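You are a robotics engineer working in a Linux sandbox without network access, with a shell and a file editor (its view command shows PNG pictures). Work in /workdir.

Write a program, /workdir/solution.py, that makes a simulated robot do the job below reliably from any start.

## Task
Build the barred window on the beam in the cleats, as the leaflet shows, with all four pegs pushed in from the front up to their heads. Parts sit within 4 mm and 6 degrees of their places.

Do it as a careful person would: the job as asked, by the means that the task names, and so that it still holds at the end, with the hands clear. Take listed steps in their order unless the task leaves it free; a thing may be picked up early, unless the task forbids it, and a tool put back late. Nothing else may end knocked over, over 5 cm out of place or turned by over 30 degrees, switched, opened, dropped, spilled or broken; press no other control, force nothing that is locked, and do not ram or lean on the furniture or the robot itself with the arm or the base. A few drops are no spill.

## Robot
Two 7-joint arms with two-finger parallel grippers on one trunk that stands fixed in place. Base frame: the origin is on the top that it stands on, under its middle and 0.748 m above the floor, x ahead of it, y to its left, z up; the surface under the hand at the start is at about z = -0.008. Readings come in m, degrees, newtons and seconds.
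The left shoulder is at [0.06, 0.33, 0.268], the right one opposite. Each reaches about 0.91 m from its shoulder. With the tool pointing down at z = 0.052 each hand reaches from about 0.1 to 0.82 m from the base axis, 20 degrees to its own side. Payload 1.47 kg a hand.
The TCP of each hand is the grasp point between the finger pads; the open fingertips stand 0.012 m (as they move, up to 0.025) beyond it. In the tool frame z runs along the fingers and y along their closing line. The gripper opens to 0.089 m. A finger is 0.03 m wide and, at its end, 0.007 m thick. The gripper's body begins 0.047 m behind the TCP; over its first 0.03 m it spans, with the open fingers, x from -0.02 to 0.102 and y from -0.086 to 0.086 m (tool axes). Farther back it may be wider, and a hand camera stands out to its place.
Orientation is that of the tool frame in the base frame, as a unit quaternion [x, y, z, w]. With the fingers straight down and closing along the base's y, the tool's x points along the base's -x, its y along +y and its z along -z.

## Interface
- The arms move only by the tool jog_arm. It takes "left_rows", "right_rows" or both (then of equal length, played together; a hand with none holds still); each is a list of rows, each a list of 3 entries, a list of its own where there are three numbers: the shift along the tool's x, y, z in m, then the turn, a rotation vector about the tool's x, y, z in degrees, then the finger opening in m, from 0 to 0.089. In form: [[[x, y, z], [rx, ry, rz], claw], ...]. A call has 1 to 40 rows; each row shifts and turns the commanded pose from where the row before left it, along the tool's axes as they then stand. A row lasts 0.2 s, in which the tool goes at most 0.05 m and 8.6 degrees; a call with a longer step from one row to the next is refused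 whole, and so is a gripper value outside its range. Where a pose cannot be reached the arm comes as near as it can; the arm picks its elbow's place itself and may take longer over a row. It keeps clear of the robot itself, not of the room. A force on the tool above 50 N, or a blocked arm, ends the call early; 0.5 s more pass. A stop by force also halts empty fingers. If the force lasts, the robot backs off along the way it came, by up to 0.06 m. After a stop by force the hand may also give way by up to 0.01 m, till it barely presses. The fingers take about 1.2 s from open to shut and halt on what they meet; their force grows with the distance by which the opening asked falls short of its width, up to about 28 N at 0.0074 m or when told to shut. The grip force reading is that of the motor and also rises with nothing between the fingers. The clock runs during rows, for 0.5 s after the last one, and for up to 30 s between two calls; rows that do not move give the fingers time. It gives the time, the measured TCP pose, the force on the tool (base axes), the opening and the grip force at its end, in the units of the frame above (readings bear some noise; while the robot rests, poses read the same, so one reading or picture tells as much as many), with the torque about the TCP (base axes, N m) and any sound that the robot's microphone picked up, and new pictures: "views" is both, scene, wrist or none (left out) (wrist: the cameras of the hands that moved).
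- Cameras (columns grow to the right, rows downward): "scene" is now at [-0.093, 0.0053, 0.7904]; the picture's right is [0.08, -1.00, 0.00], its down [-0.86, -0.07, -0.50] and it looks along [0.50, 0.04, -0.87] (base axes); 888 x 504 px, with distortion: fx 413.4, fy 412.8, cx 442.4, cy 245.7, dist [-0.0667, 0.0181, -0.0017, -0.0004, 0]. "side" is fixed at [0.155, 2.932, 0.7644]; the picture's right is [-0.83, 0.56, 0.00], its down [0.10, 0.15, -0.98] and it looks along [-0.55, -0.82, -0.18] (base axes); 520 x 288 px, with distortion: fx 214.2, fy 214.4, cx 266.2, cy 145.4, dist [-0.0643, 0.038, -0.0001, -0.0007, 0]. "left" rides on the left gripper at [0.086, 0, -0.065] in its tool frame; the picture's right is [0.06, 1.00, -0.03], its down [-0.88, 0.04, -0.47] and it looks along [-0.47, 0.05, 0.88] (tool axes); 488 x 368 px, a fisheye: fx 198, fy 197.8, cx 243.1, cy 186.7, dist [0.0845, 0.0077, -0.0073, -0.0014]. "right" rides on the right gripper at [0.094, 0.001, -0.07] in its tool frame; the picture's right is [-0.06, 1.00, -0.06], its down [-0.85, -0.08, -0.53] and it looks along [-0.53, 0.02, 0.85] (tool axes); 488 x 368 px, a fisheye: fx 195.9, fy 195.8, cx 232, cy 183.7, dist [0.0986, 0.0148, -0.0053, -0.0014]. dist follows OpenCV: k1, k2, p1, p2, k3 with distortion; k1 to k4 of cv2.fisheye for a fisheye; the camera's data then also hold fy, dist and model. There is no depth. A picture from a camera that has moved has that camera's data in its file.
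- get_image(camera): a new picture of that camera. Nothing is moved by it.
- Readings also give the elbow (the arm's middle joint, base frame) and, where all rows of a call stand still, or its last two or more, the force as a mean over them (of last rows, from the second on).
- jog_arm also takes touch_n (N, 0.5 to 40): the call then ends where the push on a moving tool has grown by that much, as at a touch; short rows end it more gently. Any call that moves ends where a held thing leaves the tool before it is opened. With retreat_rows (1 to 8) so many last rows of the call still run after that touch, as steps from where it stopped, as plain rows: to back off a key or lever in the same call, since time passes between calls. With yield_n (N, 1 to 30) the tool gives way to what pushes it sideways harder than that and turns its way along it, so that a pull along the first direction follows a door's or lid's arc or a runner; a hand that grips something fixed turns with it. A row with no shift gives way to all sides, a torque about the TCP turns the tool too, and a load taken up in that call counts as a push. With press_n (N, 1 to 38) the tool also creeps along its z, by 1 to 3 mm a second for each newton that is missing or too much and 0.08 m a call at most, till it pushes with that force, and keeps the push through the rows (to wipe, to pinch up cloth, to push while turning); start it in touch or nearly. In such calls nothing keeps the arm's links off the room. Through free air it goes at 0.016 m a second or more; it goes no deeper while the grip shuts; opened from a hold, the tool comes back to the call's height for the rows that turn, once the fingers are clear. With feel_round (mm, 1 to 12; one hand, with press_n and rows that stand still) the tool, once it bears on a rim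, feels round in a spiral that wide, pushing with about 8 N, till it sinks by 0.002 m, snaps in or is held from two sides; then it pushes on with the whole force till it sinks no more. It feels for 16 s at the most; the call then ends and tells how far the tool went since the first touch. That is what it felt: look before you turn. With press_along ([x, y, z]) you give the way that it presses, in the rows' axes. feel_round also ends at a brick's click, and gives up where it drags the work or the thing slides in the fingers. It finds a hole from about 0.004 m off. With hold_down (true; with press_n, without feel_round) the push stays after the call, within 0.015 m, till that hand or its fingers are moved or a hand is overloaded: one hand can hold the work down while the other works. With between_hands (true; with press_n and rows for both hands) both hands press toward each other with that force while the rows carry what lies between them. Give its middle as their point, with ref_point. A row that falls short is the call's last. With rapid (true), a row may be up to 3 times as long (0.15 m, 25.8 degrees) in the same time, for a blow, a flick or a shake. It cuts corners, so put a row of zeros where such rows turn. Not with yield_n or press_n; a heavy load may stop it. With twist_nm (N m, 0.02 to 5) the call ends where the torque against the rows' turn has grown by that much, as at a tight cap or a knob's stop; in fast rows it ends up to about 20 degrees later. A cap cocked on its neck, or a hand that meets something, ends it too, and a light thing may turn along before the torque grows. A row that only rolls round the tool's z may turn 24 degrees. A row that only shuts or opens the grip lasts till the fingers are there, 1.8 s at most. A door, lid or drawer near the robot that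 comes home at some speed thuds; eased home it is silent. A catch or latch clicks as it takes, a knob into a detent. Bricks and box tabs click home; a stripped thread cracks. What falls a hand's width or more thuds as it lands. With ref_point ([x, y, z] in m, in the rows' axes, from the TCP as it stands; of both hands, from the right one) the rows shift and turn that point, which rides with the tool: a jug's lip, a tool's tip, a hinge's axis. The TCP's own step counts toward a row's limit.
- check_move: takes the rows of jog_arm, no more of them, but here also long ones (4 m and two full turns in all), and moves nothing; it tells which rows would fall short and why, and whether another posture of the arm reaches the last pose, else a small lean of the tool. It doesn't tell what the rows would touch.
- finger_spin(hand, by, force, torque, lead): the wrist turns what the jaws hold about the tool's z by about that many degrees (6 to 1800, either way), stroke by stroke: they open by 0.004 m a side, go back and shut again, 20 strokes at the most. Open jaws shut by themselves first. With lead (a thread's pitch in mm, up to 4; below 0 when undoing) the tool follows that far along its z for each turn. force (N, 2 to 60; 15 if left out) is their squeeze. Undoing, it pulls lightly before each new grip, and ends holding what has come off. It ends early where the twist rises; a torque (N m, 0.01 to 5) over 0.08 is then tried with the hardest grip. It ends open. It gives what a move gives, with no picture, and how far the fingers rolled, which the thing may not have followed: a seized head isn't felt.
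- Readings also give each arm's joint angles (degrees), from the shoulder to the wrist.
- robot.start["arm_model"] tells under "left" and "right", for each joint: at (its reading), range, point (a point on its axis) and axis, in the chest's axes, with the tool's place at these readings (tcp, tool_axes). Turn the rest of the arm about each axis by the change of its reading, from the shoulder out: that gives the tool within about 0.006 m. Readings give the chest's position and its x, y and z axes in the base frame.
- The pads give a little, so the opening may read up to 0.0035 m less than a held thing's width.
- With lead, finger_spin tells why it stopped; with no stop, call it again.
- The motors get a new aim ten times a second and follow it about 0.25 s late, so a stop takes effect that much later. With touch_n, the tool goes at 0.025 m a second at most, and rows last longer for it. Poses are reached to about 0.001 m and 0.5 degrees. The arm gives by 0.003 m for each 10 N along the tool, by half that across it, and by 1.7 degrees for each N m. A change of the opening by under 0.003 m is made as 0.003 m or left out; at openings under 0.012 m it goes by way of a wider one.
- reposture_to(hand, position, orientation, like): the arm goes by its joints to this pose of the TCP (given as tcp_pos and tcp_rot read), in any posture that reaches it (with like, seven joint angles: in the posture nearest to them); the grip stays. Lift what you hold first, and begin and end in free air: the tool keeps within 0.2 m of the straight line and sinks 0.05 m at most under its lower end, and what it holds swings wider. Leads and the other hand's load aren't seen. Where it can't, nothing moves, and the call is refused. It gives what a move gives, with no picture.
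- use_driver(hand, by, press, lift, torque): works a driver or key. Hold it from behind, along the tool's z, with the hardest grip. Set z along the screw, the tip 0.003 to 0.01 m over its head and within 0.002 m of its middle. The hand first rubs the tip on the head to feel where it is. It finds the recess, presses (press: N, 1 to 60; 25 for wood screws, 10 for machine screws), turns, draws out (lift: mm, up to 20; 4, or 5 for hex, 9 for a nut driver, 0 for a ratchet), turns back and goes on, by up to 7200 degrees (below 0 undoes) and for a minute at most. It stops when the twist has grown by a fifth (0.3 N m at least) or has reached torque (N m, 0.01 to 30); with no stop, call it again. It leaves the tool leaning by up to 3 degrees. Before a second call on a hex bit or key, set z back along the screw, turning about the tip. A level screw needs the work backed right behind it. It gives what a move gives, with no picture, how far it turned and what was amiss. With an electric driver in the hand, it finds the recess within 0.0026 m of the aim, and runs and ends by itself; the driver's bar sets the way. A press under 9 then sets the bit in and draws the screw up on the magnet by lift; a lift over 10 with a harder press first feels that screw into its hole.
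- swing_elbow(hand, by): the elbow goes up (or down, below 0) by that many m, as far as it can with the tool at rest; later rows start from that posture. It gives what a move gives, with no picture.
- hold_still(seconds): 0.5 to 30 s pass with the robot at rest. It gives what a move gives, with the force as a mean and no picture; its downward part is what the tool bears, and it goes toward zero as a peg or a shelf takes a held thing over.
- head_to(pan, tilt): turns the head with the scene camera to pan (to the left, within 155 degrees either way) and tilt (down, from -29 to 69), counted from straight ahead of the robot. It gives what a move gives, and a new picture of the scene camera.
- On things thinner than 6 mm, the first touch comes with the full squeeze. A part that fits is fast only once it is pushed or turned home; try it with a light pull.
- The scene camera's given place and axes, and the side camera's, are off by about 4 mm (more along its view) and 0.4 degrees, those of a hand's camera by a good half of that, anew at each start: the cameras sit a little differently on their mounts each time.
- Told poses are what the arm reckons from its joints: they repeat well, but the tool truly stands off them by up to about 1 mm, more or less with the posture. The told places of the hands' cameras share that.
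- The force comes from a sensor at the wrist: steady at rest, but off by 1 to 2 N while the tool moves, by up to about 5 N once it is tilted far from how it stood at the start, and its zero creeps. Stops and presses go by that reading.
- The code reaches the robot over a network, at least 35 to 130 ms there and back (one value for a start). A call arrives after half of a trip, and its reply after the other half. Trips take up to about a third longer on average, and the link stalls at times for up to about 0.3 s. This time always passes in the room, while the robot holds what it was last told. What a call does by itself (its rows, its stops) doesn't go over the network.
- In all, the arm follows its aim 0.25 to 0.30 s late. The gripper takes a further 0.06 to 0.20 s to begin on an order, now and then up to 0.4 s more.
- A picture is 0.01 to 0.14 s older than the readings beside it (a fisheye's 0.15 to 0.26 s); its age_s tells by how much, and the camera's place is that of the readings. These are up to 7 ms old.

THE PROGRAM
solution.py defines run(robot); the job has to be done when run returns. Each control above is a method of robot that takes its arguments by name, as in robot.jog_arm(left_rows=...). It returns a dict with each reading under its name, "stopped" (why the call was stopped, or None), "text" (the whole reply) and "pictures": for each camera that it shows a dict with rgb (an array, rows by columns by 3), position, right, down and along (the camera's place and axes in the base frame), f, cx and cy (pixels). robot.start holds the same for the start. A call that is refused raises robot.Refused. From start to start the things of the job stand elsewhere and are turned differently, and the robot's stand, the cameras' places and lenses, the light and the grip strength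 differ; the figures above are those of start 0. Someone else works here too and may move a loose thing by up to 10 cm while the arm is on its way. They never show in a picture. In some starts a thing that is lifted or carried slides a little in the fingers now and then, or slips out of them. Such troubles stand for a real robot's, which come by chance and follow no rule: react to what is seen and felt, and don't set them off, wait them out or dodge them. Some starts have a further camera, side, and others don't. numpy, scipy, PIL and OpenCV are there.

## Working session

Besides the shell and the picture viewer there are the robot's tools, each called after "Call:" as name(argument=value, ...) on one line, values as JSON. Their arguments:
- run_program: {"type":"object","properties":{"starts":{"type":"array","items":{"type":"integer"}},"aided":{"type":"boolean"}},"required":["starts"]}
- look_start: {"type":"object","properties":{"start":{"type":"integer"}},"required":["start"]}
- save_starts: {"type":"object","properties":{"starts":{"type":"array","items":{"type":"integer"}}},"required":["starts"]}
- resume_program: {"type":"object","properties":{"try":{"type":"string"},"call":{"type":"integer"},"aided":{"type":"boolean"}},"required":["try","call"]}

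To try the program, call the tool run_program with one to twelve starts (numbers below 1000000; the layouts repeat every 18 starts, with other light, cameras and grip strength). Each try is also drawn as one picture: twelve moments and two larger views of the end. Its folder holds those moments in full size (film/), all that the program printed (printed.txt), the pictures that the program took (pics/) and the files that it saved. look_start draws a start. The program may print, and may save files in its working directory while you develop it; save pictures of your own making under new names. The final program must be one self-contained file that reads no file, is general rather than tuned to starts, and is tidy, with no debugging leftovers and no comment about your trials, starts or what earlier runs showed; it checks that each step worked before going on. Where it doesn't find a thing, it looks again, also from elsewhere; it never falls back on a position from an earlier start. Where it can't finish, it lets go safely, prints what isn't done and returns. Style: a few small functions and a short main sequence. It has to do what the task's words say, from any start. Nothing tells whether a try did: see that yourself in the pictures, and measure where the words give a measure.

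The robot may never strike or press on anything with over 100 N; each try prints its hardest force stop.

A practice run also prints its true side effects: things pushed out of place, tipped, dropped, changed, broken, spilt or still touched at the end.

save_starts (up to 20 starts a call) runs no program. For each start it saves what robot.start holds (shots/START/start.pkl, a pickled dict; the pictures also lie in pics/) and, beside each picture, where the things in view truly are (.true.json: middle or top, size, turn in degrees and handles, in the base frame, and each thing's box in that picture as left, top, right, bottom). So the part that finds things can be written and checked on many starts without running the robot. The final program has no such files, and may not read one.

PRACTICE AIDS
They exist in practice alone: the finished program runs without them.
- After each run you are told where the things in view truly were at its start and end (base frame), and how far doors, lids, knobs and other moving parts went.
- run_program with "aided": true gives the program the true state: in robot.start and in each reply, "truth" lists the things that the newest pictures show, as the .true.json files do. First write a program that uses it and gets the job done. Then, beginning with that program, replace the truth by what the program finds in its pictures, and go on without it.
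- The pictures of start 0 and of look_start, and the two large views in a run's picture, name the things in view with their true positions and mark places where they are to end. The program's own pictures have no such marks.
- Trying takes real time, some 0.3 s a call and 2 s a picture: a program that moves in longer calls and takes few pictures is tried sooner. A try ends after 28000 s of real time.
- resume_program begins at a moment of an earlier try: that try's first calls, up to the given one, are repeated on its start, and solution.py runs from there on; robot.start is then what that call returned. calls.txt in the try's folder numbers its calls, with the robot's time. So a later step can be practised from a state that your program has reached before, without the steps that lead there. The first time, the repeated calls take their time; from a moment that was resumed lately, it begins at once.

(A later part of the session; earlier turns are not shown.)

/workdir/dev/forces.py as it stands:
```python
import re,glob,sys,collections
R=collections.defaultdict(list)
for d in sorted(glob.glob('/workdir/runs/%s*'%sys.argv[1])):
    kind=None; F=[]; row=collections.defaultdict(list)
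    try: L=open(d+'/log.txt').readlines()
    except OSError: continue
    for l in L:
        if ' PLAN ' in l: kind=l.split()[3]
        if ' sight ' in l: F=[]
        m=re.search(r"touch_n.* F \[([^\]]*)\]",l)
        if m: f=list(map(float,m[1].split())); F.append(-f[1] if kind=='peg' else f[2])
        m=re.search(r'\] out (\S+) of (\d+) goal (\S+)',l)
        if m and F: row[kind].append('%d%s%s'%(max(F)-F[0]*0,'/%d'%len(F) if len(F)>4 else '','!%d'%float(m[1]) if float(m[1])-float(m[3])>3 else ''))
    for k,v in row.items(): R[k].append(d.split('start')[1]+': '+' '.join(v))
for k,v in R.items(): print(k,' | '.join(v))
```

```bash
cd /workdir && cat src/k_main.py dev/hook.py; cat dev/ev.sh dev/tr.sh dev/f.sh dev/q.sh dev/resume.sh
```

```text
# ---------------------------------------------------------------- the job

Step = namedtuple("Step", "kind x z entry leeway reach")  # reach: how far off the part's mates stand
STEPS = [*(Step("post", side * POST_X, 0.115, 0.03, 0, 0) for side in SIDES),
         *(Step("bar", x, 0.115, 0.021, 0, 0) for x in BAR_X[::-1]),
         *(Step("collar", x, 0.062, 0.171, 0.138, 0.02) for x in BAR_X[[0, -1]]),
         Step("strap", 0, 0.087, 0.127, 0.088, 0.13),
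         *(Step("collar", x, 0.112, 0.121, 0.088, 0.02) for x in BAR_X[[0, -1]]),
         Step("strap", 0, 0.137, 0.077, 0.038, 0.13),
         Step("top beam", 0, 0.21, 0.03, 0, 0.2),
         *(Step("peg", side * POST_X, z, 0.048, 0.033, z) for z, side in product((0.024, 0.206), SIDES))]


def place_of(site, step):
    """Pegs come from the front, all else from above."""
    y, out, kinds = (-0.033, -site.beam.pose[:3, 1], ["top beam"]) if step.kind == "peg" else (0, Z, ["bar", "post"])
    mates = [part for part in site.built
             if part.kind in kinds and np.linalg.norm((part.centre - site.point(step.x, 0))[:2]) < step.reach]
    part, entry = Part(step.kind, site.at(step.x, y, step.z), site.beam.scale), step.entry * site.beam.scale
    mouth = part.centre + (entry + ((carry(part.pose, part.corners) - part.centre) @ out).min()) * out
    cramped = min(np.linalg.norm(mouth - arm.stem[0, :3]) for arm in site.arms) < 0.23
    hover = {"peg": 0.009, "bar": 0.042}.get(part.kind, 0.032)
    return Place(part.pose, out, entry, step.leeway * part.scale, mates, hover, mouth, 12 * cramped)


def follow_board(site, views):
    """Sees whether a push has slid the board, and if so, notes where all that is on it has gone."""
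    def trial(back):
        beam = site.beam.moved(site.at(0, back, 0))
        return fit([(beam, *level(beam, (6, 6, 0), (0, 0, 2)))], views, site.parts(site.beam), (9, *FAR))[0] - back, beam

    support, beam = best(map(trial, (0, 0.007, 0.014)))
    slid = beam.pose @ inverse(site.beam.pose)
    log("BOARD", round(support, 2), ((inverse(site.beam.pose) @ beam.pose)[:2, 3] * 1000).round(1), round(apart(slid, UPRIGHT)[1], 2))
    if support > 0.45 and np.abs(carry(beam.pose - site.beam.pose, beam.corners)).max() > 0.0025:
        for part in site.parts() + site.lost:
            part.pose = slid @ part.pose


def seen_out(site, part, place, views):
    """How far the views show a part to stand out of its seat; None where they don't show it on its way in."""
    def trial(out):
        guess = part.moved(pose(out * place.out) @ place.seat)
        return fit_beside(site, guess, level(guess, 2, 1.5), (), views, evidence)[0], guess.pose

    evidence = in_sight(part.moved(place.seat), views, site.parts())
    support, seen = best(map(trial, [0] if part.kind == "bar" else np.arange(0, place.entry, 0.004)))
    log("SEEN", part.kind, round(support, 2), views and ((inverse(place.seat) @ seen)[:3, 3] * 1000).round(1), views and np.degrees(rotvec(inverse(place.seat) @ seen)).round(1)); dump(views, [part.moved(seen), site.beam], "c")
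    out, aside = out_and_aside(seen, place)
    if support < (0.45 if part.kind == "peg" else 0.52) or aside > 0.005:
        return None
    part.pose = seen
    return out


def inspect(site, part, step):
    """Looks with both hands, if need be twice, how far a part stands out of its seat; None if it isn't there."""
    for slant in (0.6, RANDOM.uniform(-0.8, 0.1)):
        views, place = [], place_of(site, step)
        site.keep_out = swept(place.seat @ part.solids, (place.leeway + SLACK) * place.out)
        for arm, side in zip(site.arms, SIDES):
            views += look_at(site, arm, place.seat[:3, 3], 0.15 + 0.5 * part.corners.max(),
                             (-slant * side, 1, -0.7), (-slant * side, -1, -0.7))
        if not views:
            raise NoWay(f"the {part.kind} can't be looked at")
        if part.kind == "peg":
            follow_board(site, views)
        if (out := seen_out(site, part, place_of(site, step), views)) is not None:
            site.keep_out = NO_BOXES
            return out
    return None


def bring_home(site, part, step):
    """Looks whether a part that was let go is in its place, and pushes it in. Tells whether it is home."""
    out, aside = out_and_aside(part.pose, place_of(site, step))
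    if aside > 0.04 or (part.kind == "peg" and out > step.entry * part.scale):
        return False
    for force in (15, 20, 26, None):
        out, place = inspect(site, part, step), place_of(site, step)
        if out is None:
            return False
        if out < 0.0025 or part.kind == "bar":  # a bar that stands upright in its hole has dropped home
            site.lost.remove(part)
            site.built.append(part.moved(place.seat))
            return True
        if force:
            press_home(site, part, place, force)
    raise Trouble(f"a {part.kind} won't go home")


def plan_clearing(site, part, doubt):
    """A plan to move a part that is in the way to where it can be fetched in its turn, or None."""
    step = next(step for step in STEPS[::-1] if step.kind == part.kind)
    return plan_stopover(site, part, place_of(site, step), doubt, set())


def carry_out(site, plan):
    logplan(site, plan)
    take(site, plan)
    (put_in if plan.place.entry else set_down)(site, plan.arm, plan.place)


def free_up(site, parts, doubt):
    """Takes away what hems in one of these parts, or drags that one out. They then have to be looked for again."""
    neighbours = [other for other, part in product(site.loose, parts)
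                  if other not in parts and clearance(other.boxes()[None], part.boxes())[0] < 0.015]
    plan = cheapest((plan_clearing(site, other, doubt) for other in neighbours), np.inf)
    if plan:
        carry_out(site, plan)
    elif parts:
        with suppress(NoWay):
            drag_out(site, RANDOM.choice(parts))
    for part in parts:
        site.lose(part, doubted=not plan)


def build_in(site, step, doubt):
    """One move toward having a part in its place. Tells whether it is in."""
    kind = step.kind
    for part in [part for part in site.lost[::-1] if part.kind == kind]:
        if bring_home(site, part, step):
            return True
        look_for(site, part)
    place, hopeless = place_of(site, step), set()
    parts = sorted((part for part in site.loose if part.kind == kind),
                   key=lambda part: np.linalg.norm(part.centre - place.seat[:3, 3]))
    plan = cheapest((plan_move(site, part, part.pose, place, doubt, hopeless) for part in parts), 2 + doubt)
    if not plan or plan.cost > 4 + 2 * doubt:
        stopover = cheapest((plan_stopover(site, part, place, doubt, hopeless) for part in parts), np.inf)
        plan = cheapest([plan, stopover], 0)
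    if not plan:
        free_up(site, parts, doubt)
        raise Trouble(f"no {kind} can be gripped")
    carry_out(site, plan)
    return False


def clear_top_beam(site, doubt):
    """One move toward having the top beam where the bars won't hem it in. Tells whether it is there."""
    for part in [part for part in site.lost if part.kind == "top beam"]:
        look_for(site, part)
    for part in site.loose:
        if part.kind == "top beam" and clearance(part.cores()[None], site.frame @ WORK_SPACE)[0] < 0:
            plan = plan_clearing(site, part, doubt)
            if not plan:
                raise Trouble("there is no room for the top beam")
            carry_out(site, plan)
            return False
    return True


def empty_hands(site):
    """Sets down what a hand still holds, and notes what it has lost."""
    site.keep_out = NO_BOXES
    for arm in site.arms:
        if arm.load:
            arm.grip(0)
            if arm.opening > 0.004:
                put_aside(site, arm)
                continue
            arm.load.pose = arm.pose @ arm.hold
            site.lose(arm.load)
            arm.load = None


def persist(site, move, *arguments):
    """Repeats a move till it tells that it is done, choosing more freely after each trouble."""
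    troubles = 0
    for arm in site.arms:
        arm.refused = NO_POSTURES
    for _ in range(20):
        try:
            empty_hands(site)
            if move(site, *arguments, min(0.3 * troubles, 1.5)):
                return save(site)
        except Trouble as trouble:
            troubles += 1
            log("TROUBLE", trouble)
    raise Trouble("a step kept failing")


def withdraw(site):
    """Sets down what the hands still hold and takes them clear of the work."""
    for _ in range(4):
        with suppress(Trouble):
            empty_hands(site)
            for arm in site.arms:
                make_room(site, arm)
            return
    print("Not done: the hands could not be taken clear.")


def run(robot):
    site = Site(robot)
    try:
        if not restore(site):
            survey(site)
            save(site)
        for step in STEPS[len(site.built):]:
            if step.kind == "bar":
                persist(site, clear_top_beam)
            persist(site, build_in, step)
    except Trouble as trouble:
        print(f"Not done ({trouble}):", ", ".join(step.kind for step in STEPS[len(site.built):]))
    if site.beam:
        withdraw(site)


# ================= dev hook (not part of the final program)
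import pickle, time, traceback, sys
np.set_printoptions(precision=4, suppress=True, linewidth=200)
_LOG = open("log.txt", "w", buffering=1)
_S = {"n": 0, "t": 0.0, "site": None, "truth": {}}
def log(*a): print(" ".join(" ".join(map(str, ("[%d %.0fs]" % (_S["n"], _S["t"]), *a))).split()).replace("[ ", "[").replace(" ]", "]"), file=_LOG)
class _Spy:
    def __init__(s, r): s.r = r; s.start = r.start; s.Refused = r.Refused
    def __getattr__(s, name):
        f = getattr(s.r, name)
        def call(**k):
            try: d = f(**k)
            except s.r.Refused as e:
                log("  rep REFUSED", str(e)[:160]); raise
            _S["n"] += 1; _S["t"] = d.get("time_s", _S["t"]); _S["last"] = d
            if _S["t"] - _S.setdefault("tp", _S["t"]) > globals().get("LIMIT", 700): raise RuntimeError("no progress")
            for p in d.get("pictures", {}).values(): p["n"] = _S["n"]
            if d.get("truth"): _S["truth"][_S["n"]] = d["truth"]
            h = "left" if "left_rows" in k or "left" in (k.get("hand"), k.get("camera")) else "right"
            known = ('left_', 'right_', 'time_s', 'chest', 'head pan', 'left joints allow', 'right joints allow', 'truth', 'stops so far')
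            extra = [l[:260] for l in d["text"].split("\n") if not l.startswith(known)]
            opts = {a: (np.round(b, 3).tolist() if isinstance(b, (list, float)) else b) for a, b in k.items() if not a.endswith("rows") and a not in ("hand", "camera", "position", "orientation", "like")}
            if name == "check_move":
                if "fall short" in " ".join(d) or _S["n"] < 5: log("  check", h, extra)
            elif name == "get_image": log("  pic", h)
            else:
                T = pose(d[h + "_tcp_pos"], Rotation.from_quat(d[h + "_tcp_rot"]).as_matrix())
                site = _S["site"]
                W = site.beam.pose if site and site.beam else np.eye(4)
                T = inverse(W) @ T; G = inverse(W) @ _S.get("goal", W)
                extra = [e for e in extra if not e.startswith("stopped in row")]
                log("  " + name[:3], h, len(k.get(h + "_rows", [])), opts or "", "p", (T[:3, 3] * 1000).round(1), "t%.0f" % lean(-T[:3, 2]), "e", ((T - G)[:3, 3] * 1000).round(1), np.degrees(rotvec(T @ inverse(G))).round(1), "F", (np.array(d[h + "_wrist_force"]) @ W[:3, :3]).round(1),
                    "M", (np.array(d[h + "_wrist_torque"]) @ W[:3, :3]).round(2), "w %.1f" % (1000 * d[h + "_opening"]), "q", np.round(d[h + "_joint angles"]).astype(int), (d["stopped"] or "").replace("the force on the tool changed by as much as was asked; the commanded pose now lies on the row's line, as far along as the tool got", "TOUCH"), extra or "")
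            return d
        return call
def _vdump(v): return dict(picture=v.picture, arm=v.arm.name, hands=v.hands, err=v.arm.camera_error)
_Site_init = Site.__init__
def _init(self, robot): _Site_init(self, robot); _S["site"] = self
Site.__init__ = _init
RESUME = globals().get("RESUME")
def _pd(ps): return [(p.kind, p.pose.tolist(), float(p.scale)) for p in ps]
def save(site):
    _S["tp"] = _S["t"]
    st = dict(leaflet=site.leaflet.tolist(), beam=_pd([site.beam]), loose=_pd(site.loose), built=_pd(site.built), err=[a.camera_error.tolist() for a in site.arms], mount=[a.mount.tolist() for a in site.arms],
              model=_S.setdefault("model", site.arms[0].robot.start.get("arm_model")))
    pickle.dump(st, open("state_%04d.pkl" % _S["n"], "wb")); log("SAVED", len(site.built))
def restore(site):
    if not RESUME: return False
    mk = lambda l: [Part(k, np.array(p), s) for k, p, s in l]
    site.beam, site.loose, site.built, site.keep_out = mk(RESUME["beam"])[0], mk(RESUME["loose"]), mk(RESUME["built"]), NO_BOXES
    site.leaflet = np.array(RESUME["leaflet"])
    for a, e, m in zip(site.arms, RESUME["err"], RESUME["mount"]): a.camera_error, a.mount = np.array(e), np.array(m)
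    return True
def logplan(site, p):
    W = inverse(site.beam.pose)
    log("PLAN", p.part.kind, p.arm.name, "cost %.1f" % p.cost, "from", (W @ p.part.pose)[:3, 3].round(3), "to", (W @ p.place.seat)[:3, 3].round(3), "tilts %.0f %.0f" % (lean(-(p.part.pose @ p.take)[:3, 2]), lean(-(p.place.seat @ p.give)[:3, 2])),
        "toolx", (W @ p.place.seat @ p.give)[:3, 0].round(1), np.degrees(p.q_take).round(), np.degrees(p.q_give).round())
def dump(views, parts, tag="v"):
    vs = [dict(_vdump(v), picture=dict(v.picture, rgb=cv2.imencode(".png", v.picture["rgb"])[1])) for v in views]
    site = _S["site"]
    pickle.dump(dict(views=vs, parts=_pd(parts), all=_pd(site.parts()), tools={a.name: (a.pose, a.hold if a.load else None) for a in site.arms}), open("%s_%04d.pkl" % (tag, _S["n"]), "wb"))
def note(site, views, parts, arm, load, trials, supports, drift):
    D = inverse(arm.pose) @ load.pose @ inverse(arm.hold)
    log("sight", load.kind, np.round(trials, 2), np.round(supports[1:], 2), "dhold", (D[:3, 3] * 1000).round(1), np.degrees(rotvec(D)).round(1), "drift", (drift @ site.beam.pose[:3, :3] * 1000).round(1))
    dump(views, parts)
def _wrap(name):
    f = getattr(Arm, name)
    def g(self, *a, **k):
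        _S["goal"] = a[-1] if name == "move" else self.chain.forward(a[0][None])[0][0]
        return f(self, *a, **k)
    setattr(Arm, name, g)
_wrap("move"); _wrap("reposture")
_run = run
def run(robot):
    t0 = time.time(); c0 = time.process_time()
    spy = _Spy(robot)
    if RESUME:
        _S["n"] = RESUME["n"]
        spy.start = dict(spy.hold_still(seconds=0.5), arm_model=RESUME["model"], pictures={n: spy.get_image(camera=n)["pictures"][n] for n in ("left", "right")})
    try: _run(spy)
    except Exception: log(traceback.format_exc()); print(traceback.format_exc()[-200:])
    print("built", len(_S["site"].built), "calls %d robot %.0fs real %.0fs cpu %.0fs" % (_S["n"], _S["t"], time.time() - t0, time.process_time() - c0))
    if _S["truth"]: pickle.dump(_S["truth"], open("truth.pkl", "wb"))
#!/bin/sh
# ev.sh RUN : events only
grep -vE "^\[[0-9]+ [0-9]+s\] (jog|rep|pic|check|hol|SAVED|again|goto)" /workdir/runs/$1*/log.txt | sed -E 's/ drift .*//; s/ toolx.*//; s/\.0?([] ])/\1/g' | awk -v a=${2:-0} -v b=${3:-99999} '{n=substr($1,2)+0; if(n>=a&&n<=b) print}' | cut -c1-130
#!/bin/sh
# tr.sh RUN : only what is out of the ordinary
/workdir/dev/ev.sh $1 ${2:-0} ${3:-99999} | awk '
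/PLAN/ {plan=$0; started=1; next}
!started {next}
/ take / {s=($4=="top")?$6:$5; if (s>0.4 || ($4=="peg" && s>0.25)) next}
/ sight / {s=($4=="top")?$6:$5; l=$0; sub(/.*dhold/,"",l); gsub(/[][-]/," ",l); n=split(l,a," "); m=0; for(i=1;i<=n;i++) if(a[i]+0>m) m=a[i]+0; if (s>0.55 && m<4) next}
/\] out / {if ($4-$8<2.5) next}
/\] length / {if ($4<2.5 && $4>-2.5) next}
/BOARD/ {l=$0; sub(/.*BOARD/,"",l); gsub(/[][-]/," ",l); split(l,a," "); if (a[1]>0.5 && a[3]<3) next}
/SEEN/ {s=($4=="top")?$6:$5; l=$0; sub(/.*SEEN[^[]*/,"",l); gsub(/[][-]/," ",l); n=split(l,a," "); m=0; for(i=1;i<=3;i++) if(a[i]+0>m) m=a[i]+0; if (s>0.55 && m<2.5) next}
/Traceback/ {next}
{if (plan!="") {sub(/ cost [0-9.]*/,"",plan); print plan}; plan=""; sub(/ \[\] dhold/,""); if (/PUSH/) sub(/ \[\[.*/,""); print}' | sed -E 's/^\[([0-9]+) [0-9]+s\]/\1/' | uniq -c -f1 | sed -E 's/^ *1 //; s/^ *([0-9]+) ([0-9]+ )/\1x \2/; s/([[ -])0\./\1./g'
#!/bin/sh
# f.sh RUN FROM TO : short move log
/workdir/dev/lg.sh $1 $2 $3 | sed -E "s/\{'touch_n': ([0-9]+)\}/T\1/; s/ e \[[^]]*\] \[[^]]*\]//; s/ M \[[^]]*\]//; s/^\[([0-9]+) [0-9]+s\]/\1/; s/ stopped in row.*TOUCH/ TOUCH/; s/jog //" | cut -c1-${4:-120}
#!/bin/sh
# q.sh RUN FROM TO : moves with joint angles
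awk -v a=$2 -v b=$3 '{n=substr($1,2)+0; if(n>=a&&n<=b) print}' /workdir/runs/$1*/log.txt | grep -v "\] pic \|locate" | sed -E "s/ e \[.* w / w/; s/^\[([0-9]+) [0-9]+s\]/\1/; s/\.0?([] ])/\1/g; s/ hand would fall short//; s/the arm would //; s/ of the arm reaches the last pose//; s/ reaches the last pose from here//" | cut -c1-${4:-190}
#!/bin/sh
# resume.sh RUN CALL [extra files] : builds solution.py with the state saved at that call
cd /workdir; R=$1; N=$2; shift; shift
python -c "
import pickle,glob,json,pprint
d=pickle.load(open(glob.glob('runs/$R*/state_%04d.pkl'%$N)[0],'rb')); d['n']=$N
print('\nRESUME =',pprint.pformat(json.loads(json.dumps(d,default=lambda a:a.tolist())),width=200,compact=True))" > tmp/state.py && dev/build.sh "$@" tmp/state.py dev/hook.py && (cd tmp; python ../solution.py)
```

```bash
cd /workdir && dev/tr.sh 033_start91 0 1110 | grep -v locate | head -50; python dev/forces.py 033; ls runs/033_start91 | grep state | tail -4
```

```text
172 PLAN top beam left from [-.002 .098 .019] to [-.539 -.155 .011] tilts 0 0
345 PLAN bar left from [-.303 .062 .096] to [.062 0 .111] tilts 0 0
354 take bar .39 [-.2 -.1 .1] .1
363 NOWAY right [87 3 -0 132 -58 44 -69] [.03 .03]
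387 PLAN bar left from [-.303 -.063 .097] to [.021 0 .111] tilts 0 0
396 take bar .4 [-.1 -.7 -.1] .1
544 PLAN bar left from [-.179 .156 .021] to [-.103 0 .111] tilts 21 75
554 take bar .35 [-1.7 -.5 -0] .1
559 TROUBLE the fingers missed a bar
565 TROUBLE the arm was stopped on its way
695 PLAN strap right from [.145 .162 .016] to [0 0 .084] tilts 2 0
710 TROUBLE the arm was stopped on its way
979 PLAN peg left from [.514 .122 -.003] to [-.159 -.032 .023] tilts 52 52
1019 SEEN peg .66 [.3 -17.3 -.5] [.2 .5 .4]
1019 PUSH left 4.2
1041 NOWAY left [-55 -9 -1 175 46 60 -89] [.03 .023]
1041 PUSH left 4.2
1059 NOWAY left [-47 -9 -10 175 44 59 -88] [.03 .023]
1059 PUSH left 6.5
1060 NOWAY left [-128 48 73 158 160 -32 153] [.03 .014]
1060 PUSH left 7.2
1074 NOWAY left [43 -94 -92 166 115 -61 -151] [.03 .02]
1074 TROUBLE the peg can't be reached
1090 SEEN peg .72 [-0 -17.2 -.6] [-.1 1.1 .6]
1090 PUSH left 7.5
1107 NOWAY left [-129 54 79 158 151 -34 77] [.03 .013]
1107 PUSH left 7.7
post 54: 12/26 0/10 | 57: 12/15 12/11 | 59: 14/39 3/11 | 60: 14/19 13/15 | 64: 13/18 15/27 | 65: 14/18 18/19 | 67: 13/17 13/15 | 74: 0 15/19 | 79: 12/5 14/18 | 80: 13/19 14/31 | 84: 2 15/16 | 91: 10/14 13/14
bar 54: 0 5/23 -2 -1 0 -1 | 57: 0 0 1 -1 1 0 | 59: 0 -1 -1 -1 -1 0 | 60: 0 0 0 0 0 0 | 64: 0 0 0 0 0 -1 | 65: 0 0 0 0 0 0 | 67: -1 5/20 -2 -1 -1 -1 | 74: 0 -1 0 4/20 0 -1 | 79: -1 0 -1 0 0 5/22 | 80: 0 0 0 0 0 0 | 84: 0 -1 -1 0 0 0 | 91: 0 -1 5/19 -1 5/19 0
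collar 54: 0 0 0 0 | 57: 0 0 0 8/23!115 10/23 | 59: 0 2 0 0 | 60: 1 0 0 -1 | 64: 1 0 0 -1 | 65: 0 0 0 0 | 67: 0 0 0 0 | 74: 0 0 0 0 | 79: 0 -1 -1 0 | 80: 0 0 0 0 | 84: 0 0 2 0 | 91: 0 0 -1 0
strap 54: 2/23!116 1 -2 | 57: -1 0/60 | 59: 0 -1 | 60: -2 -1 | 64: -2 -1 | 65: -2 -2 | 67: -1 -1 | 74: -1 -2 | 79: 0 -2/42 | 80: -2 -1 | 84: 0 -2 | 91: -2 -3
top 54: 12/15 | 57: 11/19 | 59: 10/14 | 60: 10/23 | 64: 9/23 | 65: 7/23 | 67: 9/6 | 74: 11/23!18 12/20 | 79: 9/23 | 80: 10/43 | 84: 11/20 | 91: 10/19
peg 54: 12/21 8/9 14/21 10/16 | 57: 4/14 9/17 6/16 13/24 | 59: 13/28 11/19 4/13 9/12 | 60: 6/14 4/7 11/23 12/22 | 64: 9/24 11/28 16/63 8/16 | 65: 12/29 10/15 13/34 8/15 | 67: 8/17 14/26 5/14 11/21 | 74: 12/20 9/17 14/17 12/21 | 79: 5/12 8/11 13/28 4/10 | 80: 8/12 11/15 15/28 14/21 | 84: 13/33 7/16 13/18 16/29 | 91: 9/12
state_0818.pkl
state_0857.pkl
state_0896.pkl
state_0955.pkl
```

```bash
cd /workdir && dev/q.sh 033_start91 1085 1175 230 | head -70
```

```text
1086 jog right 1 p [-84.1 -81.8 502.7] t49 w23.1 q [46 -10 29 104 4 35 0]
1087 rep right 0 p [28.7 -141.1 435.9] t50 w23.1 q [42 -40 33 134 34 34 -17]
1089 jog right 11 p [-78.4 -94.8 66] t49 w23.1 q [-70 -37 143 135 -15 -37 32]
1090 BOARD 0.74 [0.3 0.9] 0.06
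1090 SEEN peg 0.72 [-0 -17.2 -0.6] [-0.1 1.1 0.6]
1090 PUSH left 7.5 [[0.78 0 0.63] [0.61 0.24 -0.75]]
1090 goto right 0 0 100 138
1091 check right ['right: row 2 (row 2: meet the other arm; short by 0.395 m and 0 degrees; another posture)']
1092 check right ['right: row 2 (row 2: meet the other arm; short by 0.336 m and 0 degrees; another posture)']
1094 jog right 9 p [17.3 -128.3 426.2] t49 w23.1 q [24 -45 43 131 51 39 -30]
1095 rep right 0 p [594.4 65.7 440.4] t0 w23.1 q [-22 -28 2 107 1 101 0]
1097 jog right 4 p [599.9 55.9 363.8] t0 w23.1 q [-24 -34 2 124 1 89 -2]
1098 jog left 1 p [-240.6 -74.8 75.8] t46 w0 q [-53 -17 -17 168 26 68 -157]
1100 jog left 8 p [-307.2 -83.8 388.2] t46 w0 q [-56 -30 -18 122 22 122 -134]
1100 rep REFUSED it found no way there; nothing moved
1101 check left ["left: row 15 (row 15: meet the robot's body; short by 0.197 m and 0 degrees; no clear posture; it does with the tool turned by [-10.0, 6.0, -9] degrees about the base axes)"]
1103 jog left 1 p [-334.7 -79.5 390.1] t46 w0 q [-55 -24 -20 117 22 122 -136]
1103 rep REFUSED it found no way there; nothing moved
1104 check left ["left: row 17 (row 17: meet the robot's body; short by 0.067 m and 0 degrees; no clear posture; it does with the tool turned by [-10.0, 6.0, -9] degrees about the base axes)"]
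1106 jog left 2 p [-336.2 -37.4 421] t46 w0 q [-53 -20 -17 110 28 123 -130]
1106 rep REFUSED it found no way there; nothing moved
1107 check left ["left: row 19 (row 19: meet the robot's body; short by 0.033 m and 0 degrees; no clear posture; it does with the tool turned by [-10.0, 6.0, -9] degrees about the base axes)"]
1107 NOWAY left [-129 54 79 158 151 -34 77] [0.03 0.013]
1107 PUSH left 7.7 [[0.65 0 0.76] [0.73 0.24 -0.64]]
1107 goto right 0 0 100 138
1108 jog left 1 p [-336.2 -37.4 420.9] t46 w0 q [-53 -20 -17 110 28 123 -130]
1110 jog left 1 p [-336.2 -37.4 420.9] t46 w0 q [-53 -20 -17 110 28 123 -130]
1111 rep left 0 p [-173 -80.5 375.4] t51 w0 q [-31 -62 -24 144 28 113 -115]
1112 check left ["left: row 2 (row 2: meet the robot's body; short by 0.039 m and 0 degrees; no clear posture; it does with the tool turned by [-10.0, 5.0, -10] degrees about the base axes)"]
1114 jog left 1 p [-166.7 -75.4 368.6] t51 w0 q [-31 -62 -23 146 29 111 -114]
1115 rep left 0 p [-276.6 -116.3 329.3] t51 w0 q [-35 -44 -38 137 14 114 -137]
1116 check left ["left: row 2 (row 2: meet the robot's body; short by 0.039 m and 0 degrees; no clear posture; it does with the tool turned by [-10.0, 5.0, -10] degrees about the base axes)"]
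1118 jog left 3 p [-284.3 -117.1 420.5] t51 w0 q [-33 -41 -36 121 20 125 -130]
1119 rep left 0 p [-240.5 -100.3 428.5] t51 w0 q [-33 -47 -30 126 25 123 -122]
1120 check left ["left: row 2 (row 2: meet the robot's body; short by 0.039 m and 0 degrees; no clear posture; it does with the tool turned by [-10.0, 5.0, -10] degrees about the base axes)"]
1122 jog left 2 p [-278.8 -81.3 446.6] t51 w0 q [-28 -39 -34 118 25 123 -124]
1123 rep left 0 p [-267 -97.8 435.4] t51 w0 q [-33 -42 -32 121 24 124 -126]
1124 check left ["left: row 2 (row 2: meet the robot's body; short by 0.037 m and 0 degrees; no clear posture; it does with the tool turned by [-10.0, 5.0, -10] degrees about the base axes)"]
1126 jog left 2 p [-297.1 -115.6 357.4] t51 w0 q [-33 -40 -40 130 15 117 -137]
1127 rep left 0 p [-276.8 -139.4 401.9] t50 w0 q [-38 -43 -35 125 18 126 -135]
1128 check left ["left: row 2 (row 2: meet the robot's body; short by 0.042 m and 0 degrees; no clear posture; it does with the tool turned by [-10.0, 5.0, -10] degrees about the base axes)"]
1130 jog left 2 p [-311.5 -130.8 365.4] t51 w0 q [-35 -37 -40 126 14 120 -141]
1131 rep left 0 p [-257.1 -90.1 381.3] t51 w0 q [-30 -47 -34 132 21 116 -126]
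1132 check left ["left: row 2 (row 2: meet the robot's body; short by 0.036 m and 0 degrees; no clear posture; it does with the tool turned by [-10.0, 5.0, -10] degrees about the base axes)"]
1134 jog left 2 p [-214.7 -113.5 403.5] t51 w0 q [-33 -56 -30 134 24 121 -120]
1135 rep left 0 p [-241 -68.3 347.3] t51 w0 q [-30 -48 -31 140 22 109 -127]
1136 check left ["left: row 2 (row 2: meet the robot's body; short by 0.033 m and 0 degrees; no clear posture; it does with the tool turned by [-10.0, 5.0, -10] degrees about the base axes)"]
1136 NOWAY left [-12 -12 -46 175 38 54 -172] [0.03 0.022]
1136 PUSH left 8.2 [[-0.18 0.97 0.16] [0.73 0.24 -0.64]]
1136 goto right 0 0 100 138
1137 jog left 1 p [-241 -68.5 347.6] t51 w0 q [-30 -48 -31 140 22 109 -127]
1139 jog left 1 p [-241 -68.5 376.1] t51 w0 q [-30 -48 -30 135 24 112 -124]
1140 rep left 0 p [-171 -87.4 375.6] t50 w0 q [-63 -54 -9 142 32 127 -46]
1141 check left ["left: row 2 (row 2: meet the robot's body; short by 0.078 m and 0 degrees; no clear posture; it does with the tool turned by [-15.0, -3.0, -2] degrees about the base axes)"]
1143 jog left 2 p [-165.6 -73.1 427.8] t50 w0 q [-62 -51 -7 133 38 131 -40]
1144 rep left 0 p [-317.8 -141.6 421.5] t51 w0 q [-68 -24 -18 114 20 134 -66]
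1145 check left ["left: row 2 (row 2: meet the robot's body; short by 0.02 m and 0 degrees; no clear posture; it does with the tool turned by [-15.0, -3.0, -2] degrees about the base axes)"]
1147 jog left 2 p [-334.9 -127 489.1] t50 w0 q [-66 -17 -19 97 26 143 -61]
1148 rep left 0 p [-318.2 -116.3 464.2] t51 w0 q [-66 -22 -17 105 26 138 -60]
1149 check left ["left: row 2 (row 2: meet the robot's body; short by 0.018 m and 0 degrees; no clear posture; it does with the tool turned by [-15.0, -3.0, -2] degrees about the base axes)"]
1151 jog left 1 p [-333.8 -145.3 455.9] t51 w0 q [-66 -20 -21 104 21 139 -65]
1152 rep left 0 p [-327.7 -175.5 374.9] t51 w0 q [-72 -23 -20 119 13 130 -76]
1153 check left ["left: row 2 (row 2: meet the robot's body; short by 0.024 m and 0 degrees; no clear posture; it does with the tool turned by [-15.0, -3.0, -2] degrees about the base axes)"]
1154 check left ["left: row 4 (row 4: meet the robot's body; short by 0.011 m and 0 degrees; no clear posture; it does with the tool turned by [-15.0, -3.0, -2] degrees about the base axes)"]
1155 check left ["left: row 4 (row 4: meet the robot's body; short by 0.023 m and 0 degrees; no clear posture; it does with the tool turned by [-15.0, -3.0, -2] degrees about the base axes)"]
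1157 jog left 3 p [-315.1 -120.3 472.1] t50 w0 q [-69 -22 -15 104 26 140 -60]
1158 rep left 0 p [-278.3 -92.5 389.1] t51 w0 q [-68 -32 -11 126 26 127 -60]
1159 check left ["left: row 2 (row 2: meet the robot's body; short by 0.017 m and 0 degrees; no clear posture; it does with the tool turned by [-15.0, -3.0, -2] degrees about the base axes)"]
1159 NOWAY left [-55 -9 -1 175 46 60 -89] [0.03 0.023]
1159 PUSH left 9.1 [[-0.15 0.97 0.19] [0.61 0.24 -0.75]]
```

```bash
cd /workdir && grep -m3 "1141 \|^\[1091 " runs/033_start91/log.txt | cut -c1-500; cat dev/replay.py; for r in 033_start91 032_start73 029_start73 ; do echo $r; grep "PUSH" runs/$r/log.txt | head -8 | cut -c1-150; done; ls runs | grep -E "start(1|19|37|55|73|91)$"
```

```text
[1091 1765s] check right ['right hand would fall short: row 2 (row 2: the arm would meet the other arm; short by 0.395 m and 0.0 degrees; another posture of the arm reaches the last pose)']
[1141 1808s] check left ["left hand would fall short: row 2 (row 2: the arm would meet the robot's body; short by 0.078 m and 0.0 degrees; no clear posture reaches the last pose from here; it does with the tool turned by [-15.0, -3.0, -2.0] degrees about the base axes)"]
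# site_at(run, call): rebuilds the Site of a run at a call (state file + joint readings from the log)
exec(open('/workdir/dev/lib.py').read())
import re
def site_at(run,call,state=None):
    d=glob.glob('/workdir/runs/%s*'%run)[0]; s=int(d.split('start')[1])
    fs=[f for f in sorted(glob.glob(d+'/state_*.pkl')) if int(f[-8:-4])<=call]
    st=pickle.load(open(state or fs[-1],'rb'))
    start=pickle.load(open('/workdir/shots/%d/start.pkl'%(s if os.path.exists('/workdir/shots/%d'%s) else s%18),'rb')); start['arm_model']=st['model']
    site=Site(types.SimpleNamespace(start=start)); mk=lambda l:[Part(k,np.array(p),s) for k,p,s in l]
    site.beam,site.loose,site.built,site.keep_out=mk(st['beam'])[0],mk(st['loose']),mk(st['built']),NO_BOXES; site.leaflet=np.array(st['leaflet'])
    for a,e,m in zip(site.arms,st['err'],st['mount']):
        a.camera_error,a.mount=np.array(e),np.array(m)
        for l in open(d+'/log.txt'):
            m=re.match(r'\[(\d+) \d+s\] (?:jog|rep) %s .* w ([\d.]+) q \[([^\]]*)\]'%a.name,l)
            if m and int(m[1])<=call: a.opening=float(m[2])/1000; a.q=np.radians(list(map(float,m[3].split())))
        a.pose=a.aim=a.chain.forward(a.q[None])[0][0]
    return site
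033_start91
[1019 1696s] PUSH left 4.2 [[-0.18 0.97 0.16] [0.73 0.24 -0.64]]
[1041 1716s] PUSH left 4.2 [[-0.18 0.97 0.16] [0.73 0.24 -0.64]]
[1059 1726s] PUSH left 6.5 [[-0.15 0.97 0.19] [0.61 0.24 -0.75]]
[1060 1729s] PUSH left 7.2 [[-0.15 0.97 0.19] [0.61 0.24 -0.75]]
[1090 1765s] PUSH left 7.5 [[0.78 0. 0.63] [0.61 0.24 -0.75]]
[1107 1783s] PUSH left 7.7 [[0.65 0. 0.76] [0.73 0.24 -0.64]]
[1136 1804s] PUSH left 8.2 [[-0.18 0.97 0.16] [0.73 0.24 -0.64]]
[1159 1821s] PUSH left 9.1 [[-0.15 0.97 0.19] [0.61 0.24 -0.75]]
032_start73
029_start73
009_start1
021_start37
022_start1
027_start55
029_start73
030_start73
031_start73
032_start73
033_start91grep: runs/032_start73/log.txt: No such file or directory
```

```bash
cd /workdir && cat runs/*/log.txt | grep " check " | grep -o "; [^;]*posture[^;)]*" | sort | uniq -c | sort -rn | head; dev/q.sh 033_start91 1019 1075 230 | grep -v "jog\|rep " | head -40
```

```text
    643 ; no clear posture reaches the last pose from here
    349 ; another posture of the arm reaches the last pose
      6 ; no clear posture reaches the last pose from h"]
      5 ; no clear posture reaches the last pose from her']
      3 ; no clear posture reaches the last pose from here"]
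      3 ; no clear posture reaches the last po"]
      2 ; no clear posture reaches the"]
      2 ; no clear posture reaches the last"]
      2 ; no clear posture reaches the last pose from']
      2 ; no clear posture reaches the last pose fr"]
1019 BOARD 0.7 [-0.1 0.5] 0.0
1019 SEEN peg 0.66 [0.3 -17.3 -0.5] [0.2 0.5 0.4]
1019 PUSH left 4.2 [[-0.18 0.97 0.16] [0.73 0.24 -0.64]]
1019 goto right 0 0 100 138
1029 check left ["left: row 2 (row 2: meet the robot's body; short by 0.076 m and 0 degrees; no clear posture; it does with the tool turned by [-15.0, -3.0, -2] degrees about the base axes)"]
1033 check left ["left: row 2 (row 2: meet the robot's body; short by 0.041 m and 0 degrees; no clear posture; it does with the tool turned by [-15.0, -3.0, -2] degrees about the base axes)"]
1034 check left ["left: row 4 (row 4: meet the robot's body; short by 0.017 m and 0 degrees; no clear posture; it does with the tool turned by [-15.0, -3.0, -2] degrees about the base axes)"]
1035 check left ["left: row 4 (row 4: meet the robot's body; short by 0.021 m and 0 degrees; no clear posture; it does with the tool turned by [-15.0, -3.0, -2] degrees about the base axes)"]
1039 check left ["left: row 2 (row 2: meet the robot's body; short by 0.021 m and 0 degrees; no clear posture; it does with the tool turned by [-15.0, -3.0, -2] degrees about the base axes)"]
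1040 check left ["left: row 4 (row 4: meet the robot's body; short by 0.012 m and 0 degrees; no clear posture; it does with the tool turned by [-15.0, -3.0, -2] degrees about the base axes)"]
1041 check left ["left: row 4 (row 4: meet the robot's body; short by 0.015 m and 0 degrees; no clear posture; it does with the tool turned by [-15.0, -3.0, -2] degrees about the base axes)"]
1041 NOWAY left [-55 -9 -1 175 46 60 -89] [0.03 0.023]
1041 PUSH left 4.2 [[-0.18 0.97 0.16] [0.73 0.24 -0.64]]
1041 goto right 0 0 100 138
1043 check left ["left: row 3, 4 (row 3: meet the robot's body; short by 0.021 m and 0 degrees; no clear posture; it does with the tool turned by [-15.0, -3.0, -2] degrees about the base axes)"]
1047 check left ["left: row 2 (row 2: meet the robot's body; short by 0.076 m and 0 degrees; no clear posture; it does with the tool turned by [-15.0, -3.0, -2] degrees about the base axes)"]
1051 check left ["left: row 2 (row 2: meet the robot's body; short by 0.03 m and 0 degrees; no clear posture; it does with the tool turned by [-15.0, -3.0, -2] degrees about the base axes)"]
1052 check left ["left: row 4 (row 4: meet the robot's body; short by 0.018 m and 0 degrees; no clear posture; it does with the tool turned by [-15.0, -3.0, -2] degrees about the base axes)"]
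1056 check left ["left: row 2 (row 2: meet the robot's body; short by 0.019 m and 0 degrees; no clear posture; it does with the tool turned by [-15.0, -3.0, -2] degrees about the base axes)"]
1057 check left ["left: row 4 (row 4: meet the robot's body; short by 0.016 m and 0 degrees; no clear posture; it does with the tool turned by [-15.0, -3.0, -2] degrees about the base axes)"]
1058 check left ["left: row 4 (row 4: meet the robot's body; short by 0.007 m and 0 degrees; no clear posture; it does with the tool turned by [-15.0, -3.0, -2] degrees about the base axes)"]
1059 check left ["left: row 4 (row 4: meet the robot's body; short by 0.012 m and 0 degrees; no clear posture; it does with the tool turned by [-15.0, -3.0, -2] degrees about the base axes)"]
1059 NOWAY left [-47 -9 -10 175 44 59 -88] [0.03 0.023]
1059 PUSH left 6.5 [[-0.15 0.97 0.19] [0.61 0.24 -0.75]]
1059 goto right 0 0 100 138
1060 NOWAY left [-128 48 73 158 160 -32 153] [0.03 0.014]
1060 PUSH left 7.2 [[-0.15 0.97 0.19] [0.61 0.24 -0.75]]
1060 goto right 0 0 100 138
1065 check left ["left: row 2 (row 2: meet the robot's body; short by 0.2 m and 0 degrees; no clear posture; it does with the tool turned by [-10.0, 6.0, -9] degrees about the base axes)"]
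1066 check left ["left: row 7 (row 7: meet the robot's body; short by 0.061 m and 0 degrees; no clear posture; it does with the tool turned by [-10.0, 6.0, -9] degrees about the base axes)"]
1067 check left ["left: row 4 (row 4: meet the robot's body; short by 0.066 m and 0 degrees; no clear posture; it does with the tool turned by [-10.0, 6.0, -9] degrees about the base axes)"]
1068 check left ["left: row 3, 4 (row 3: meet the robot's body; short by 0.016 m and 0 degrees; no clear posture; it does with the tool turned by [-10.0, 6.0, -9] degrees about the base axes)"]
1072 check left ["left: row 2 (row 2: meet the robot's body; short by 0.07 m and 0 degrees; no clear posture; it does with the tool turned by [-10.0, 6.0, -9] degrees about the base axes)"]
1073 check left ["left: row 4 (row 4: meet the robot's body; short by 0.07 m and 0 degrees; no clear posture; it does with the tool turned by [-10.0, 6.0, -9] degrees about the base axes)"]
1074 check left ["left: row 2, 4 (row 2: meet the robot's body; short by 0.02 m and 0 degrees; no clear posture; it does with the tool turned by [-10.0, 6.0, -9] degrees about the base axes)"]
1074 NOWAY left [43 -94 -92 166 115 -61 -151] [0.03 0.02]
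1074 TROUBLE the peg can't be reached
1074 goto left 0.4 0.9 663 865
```

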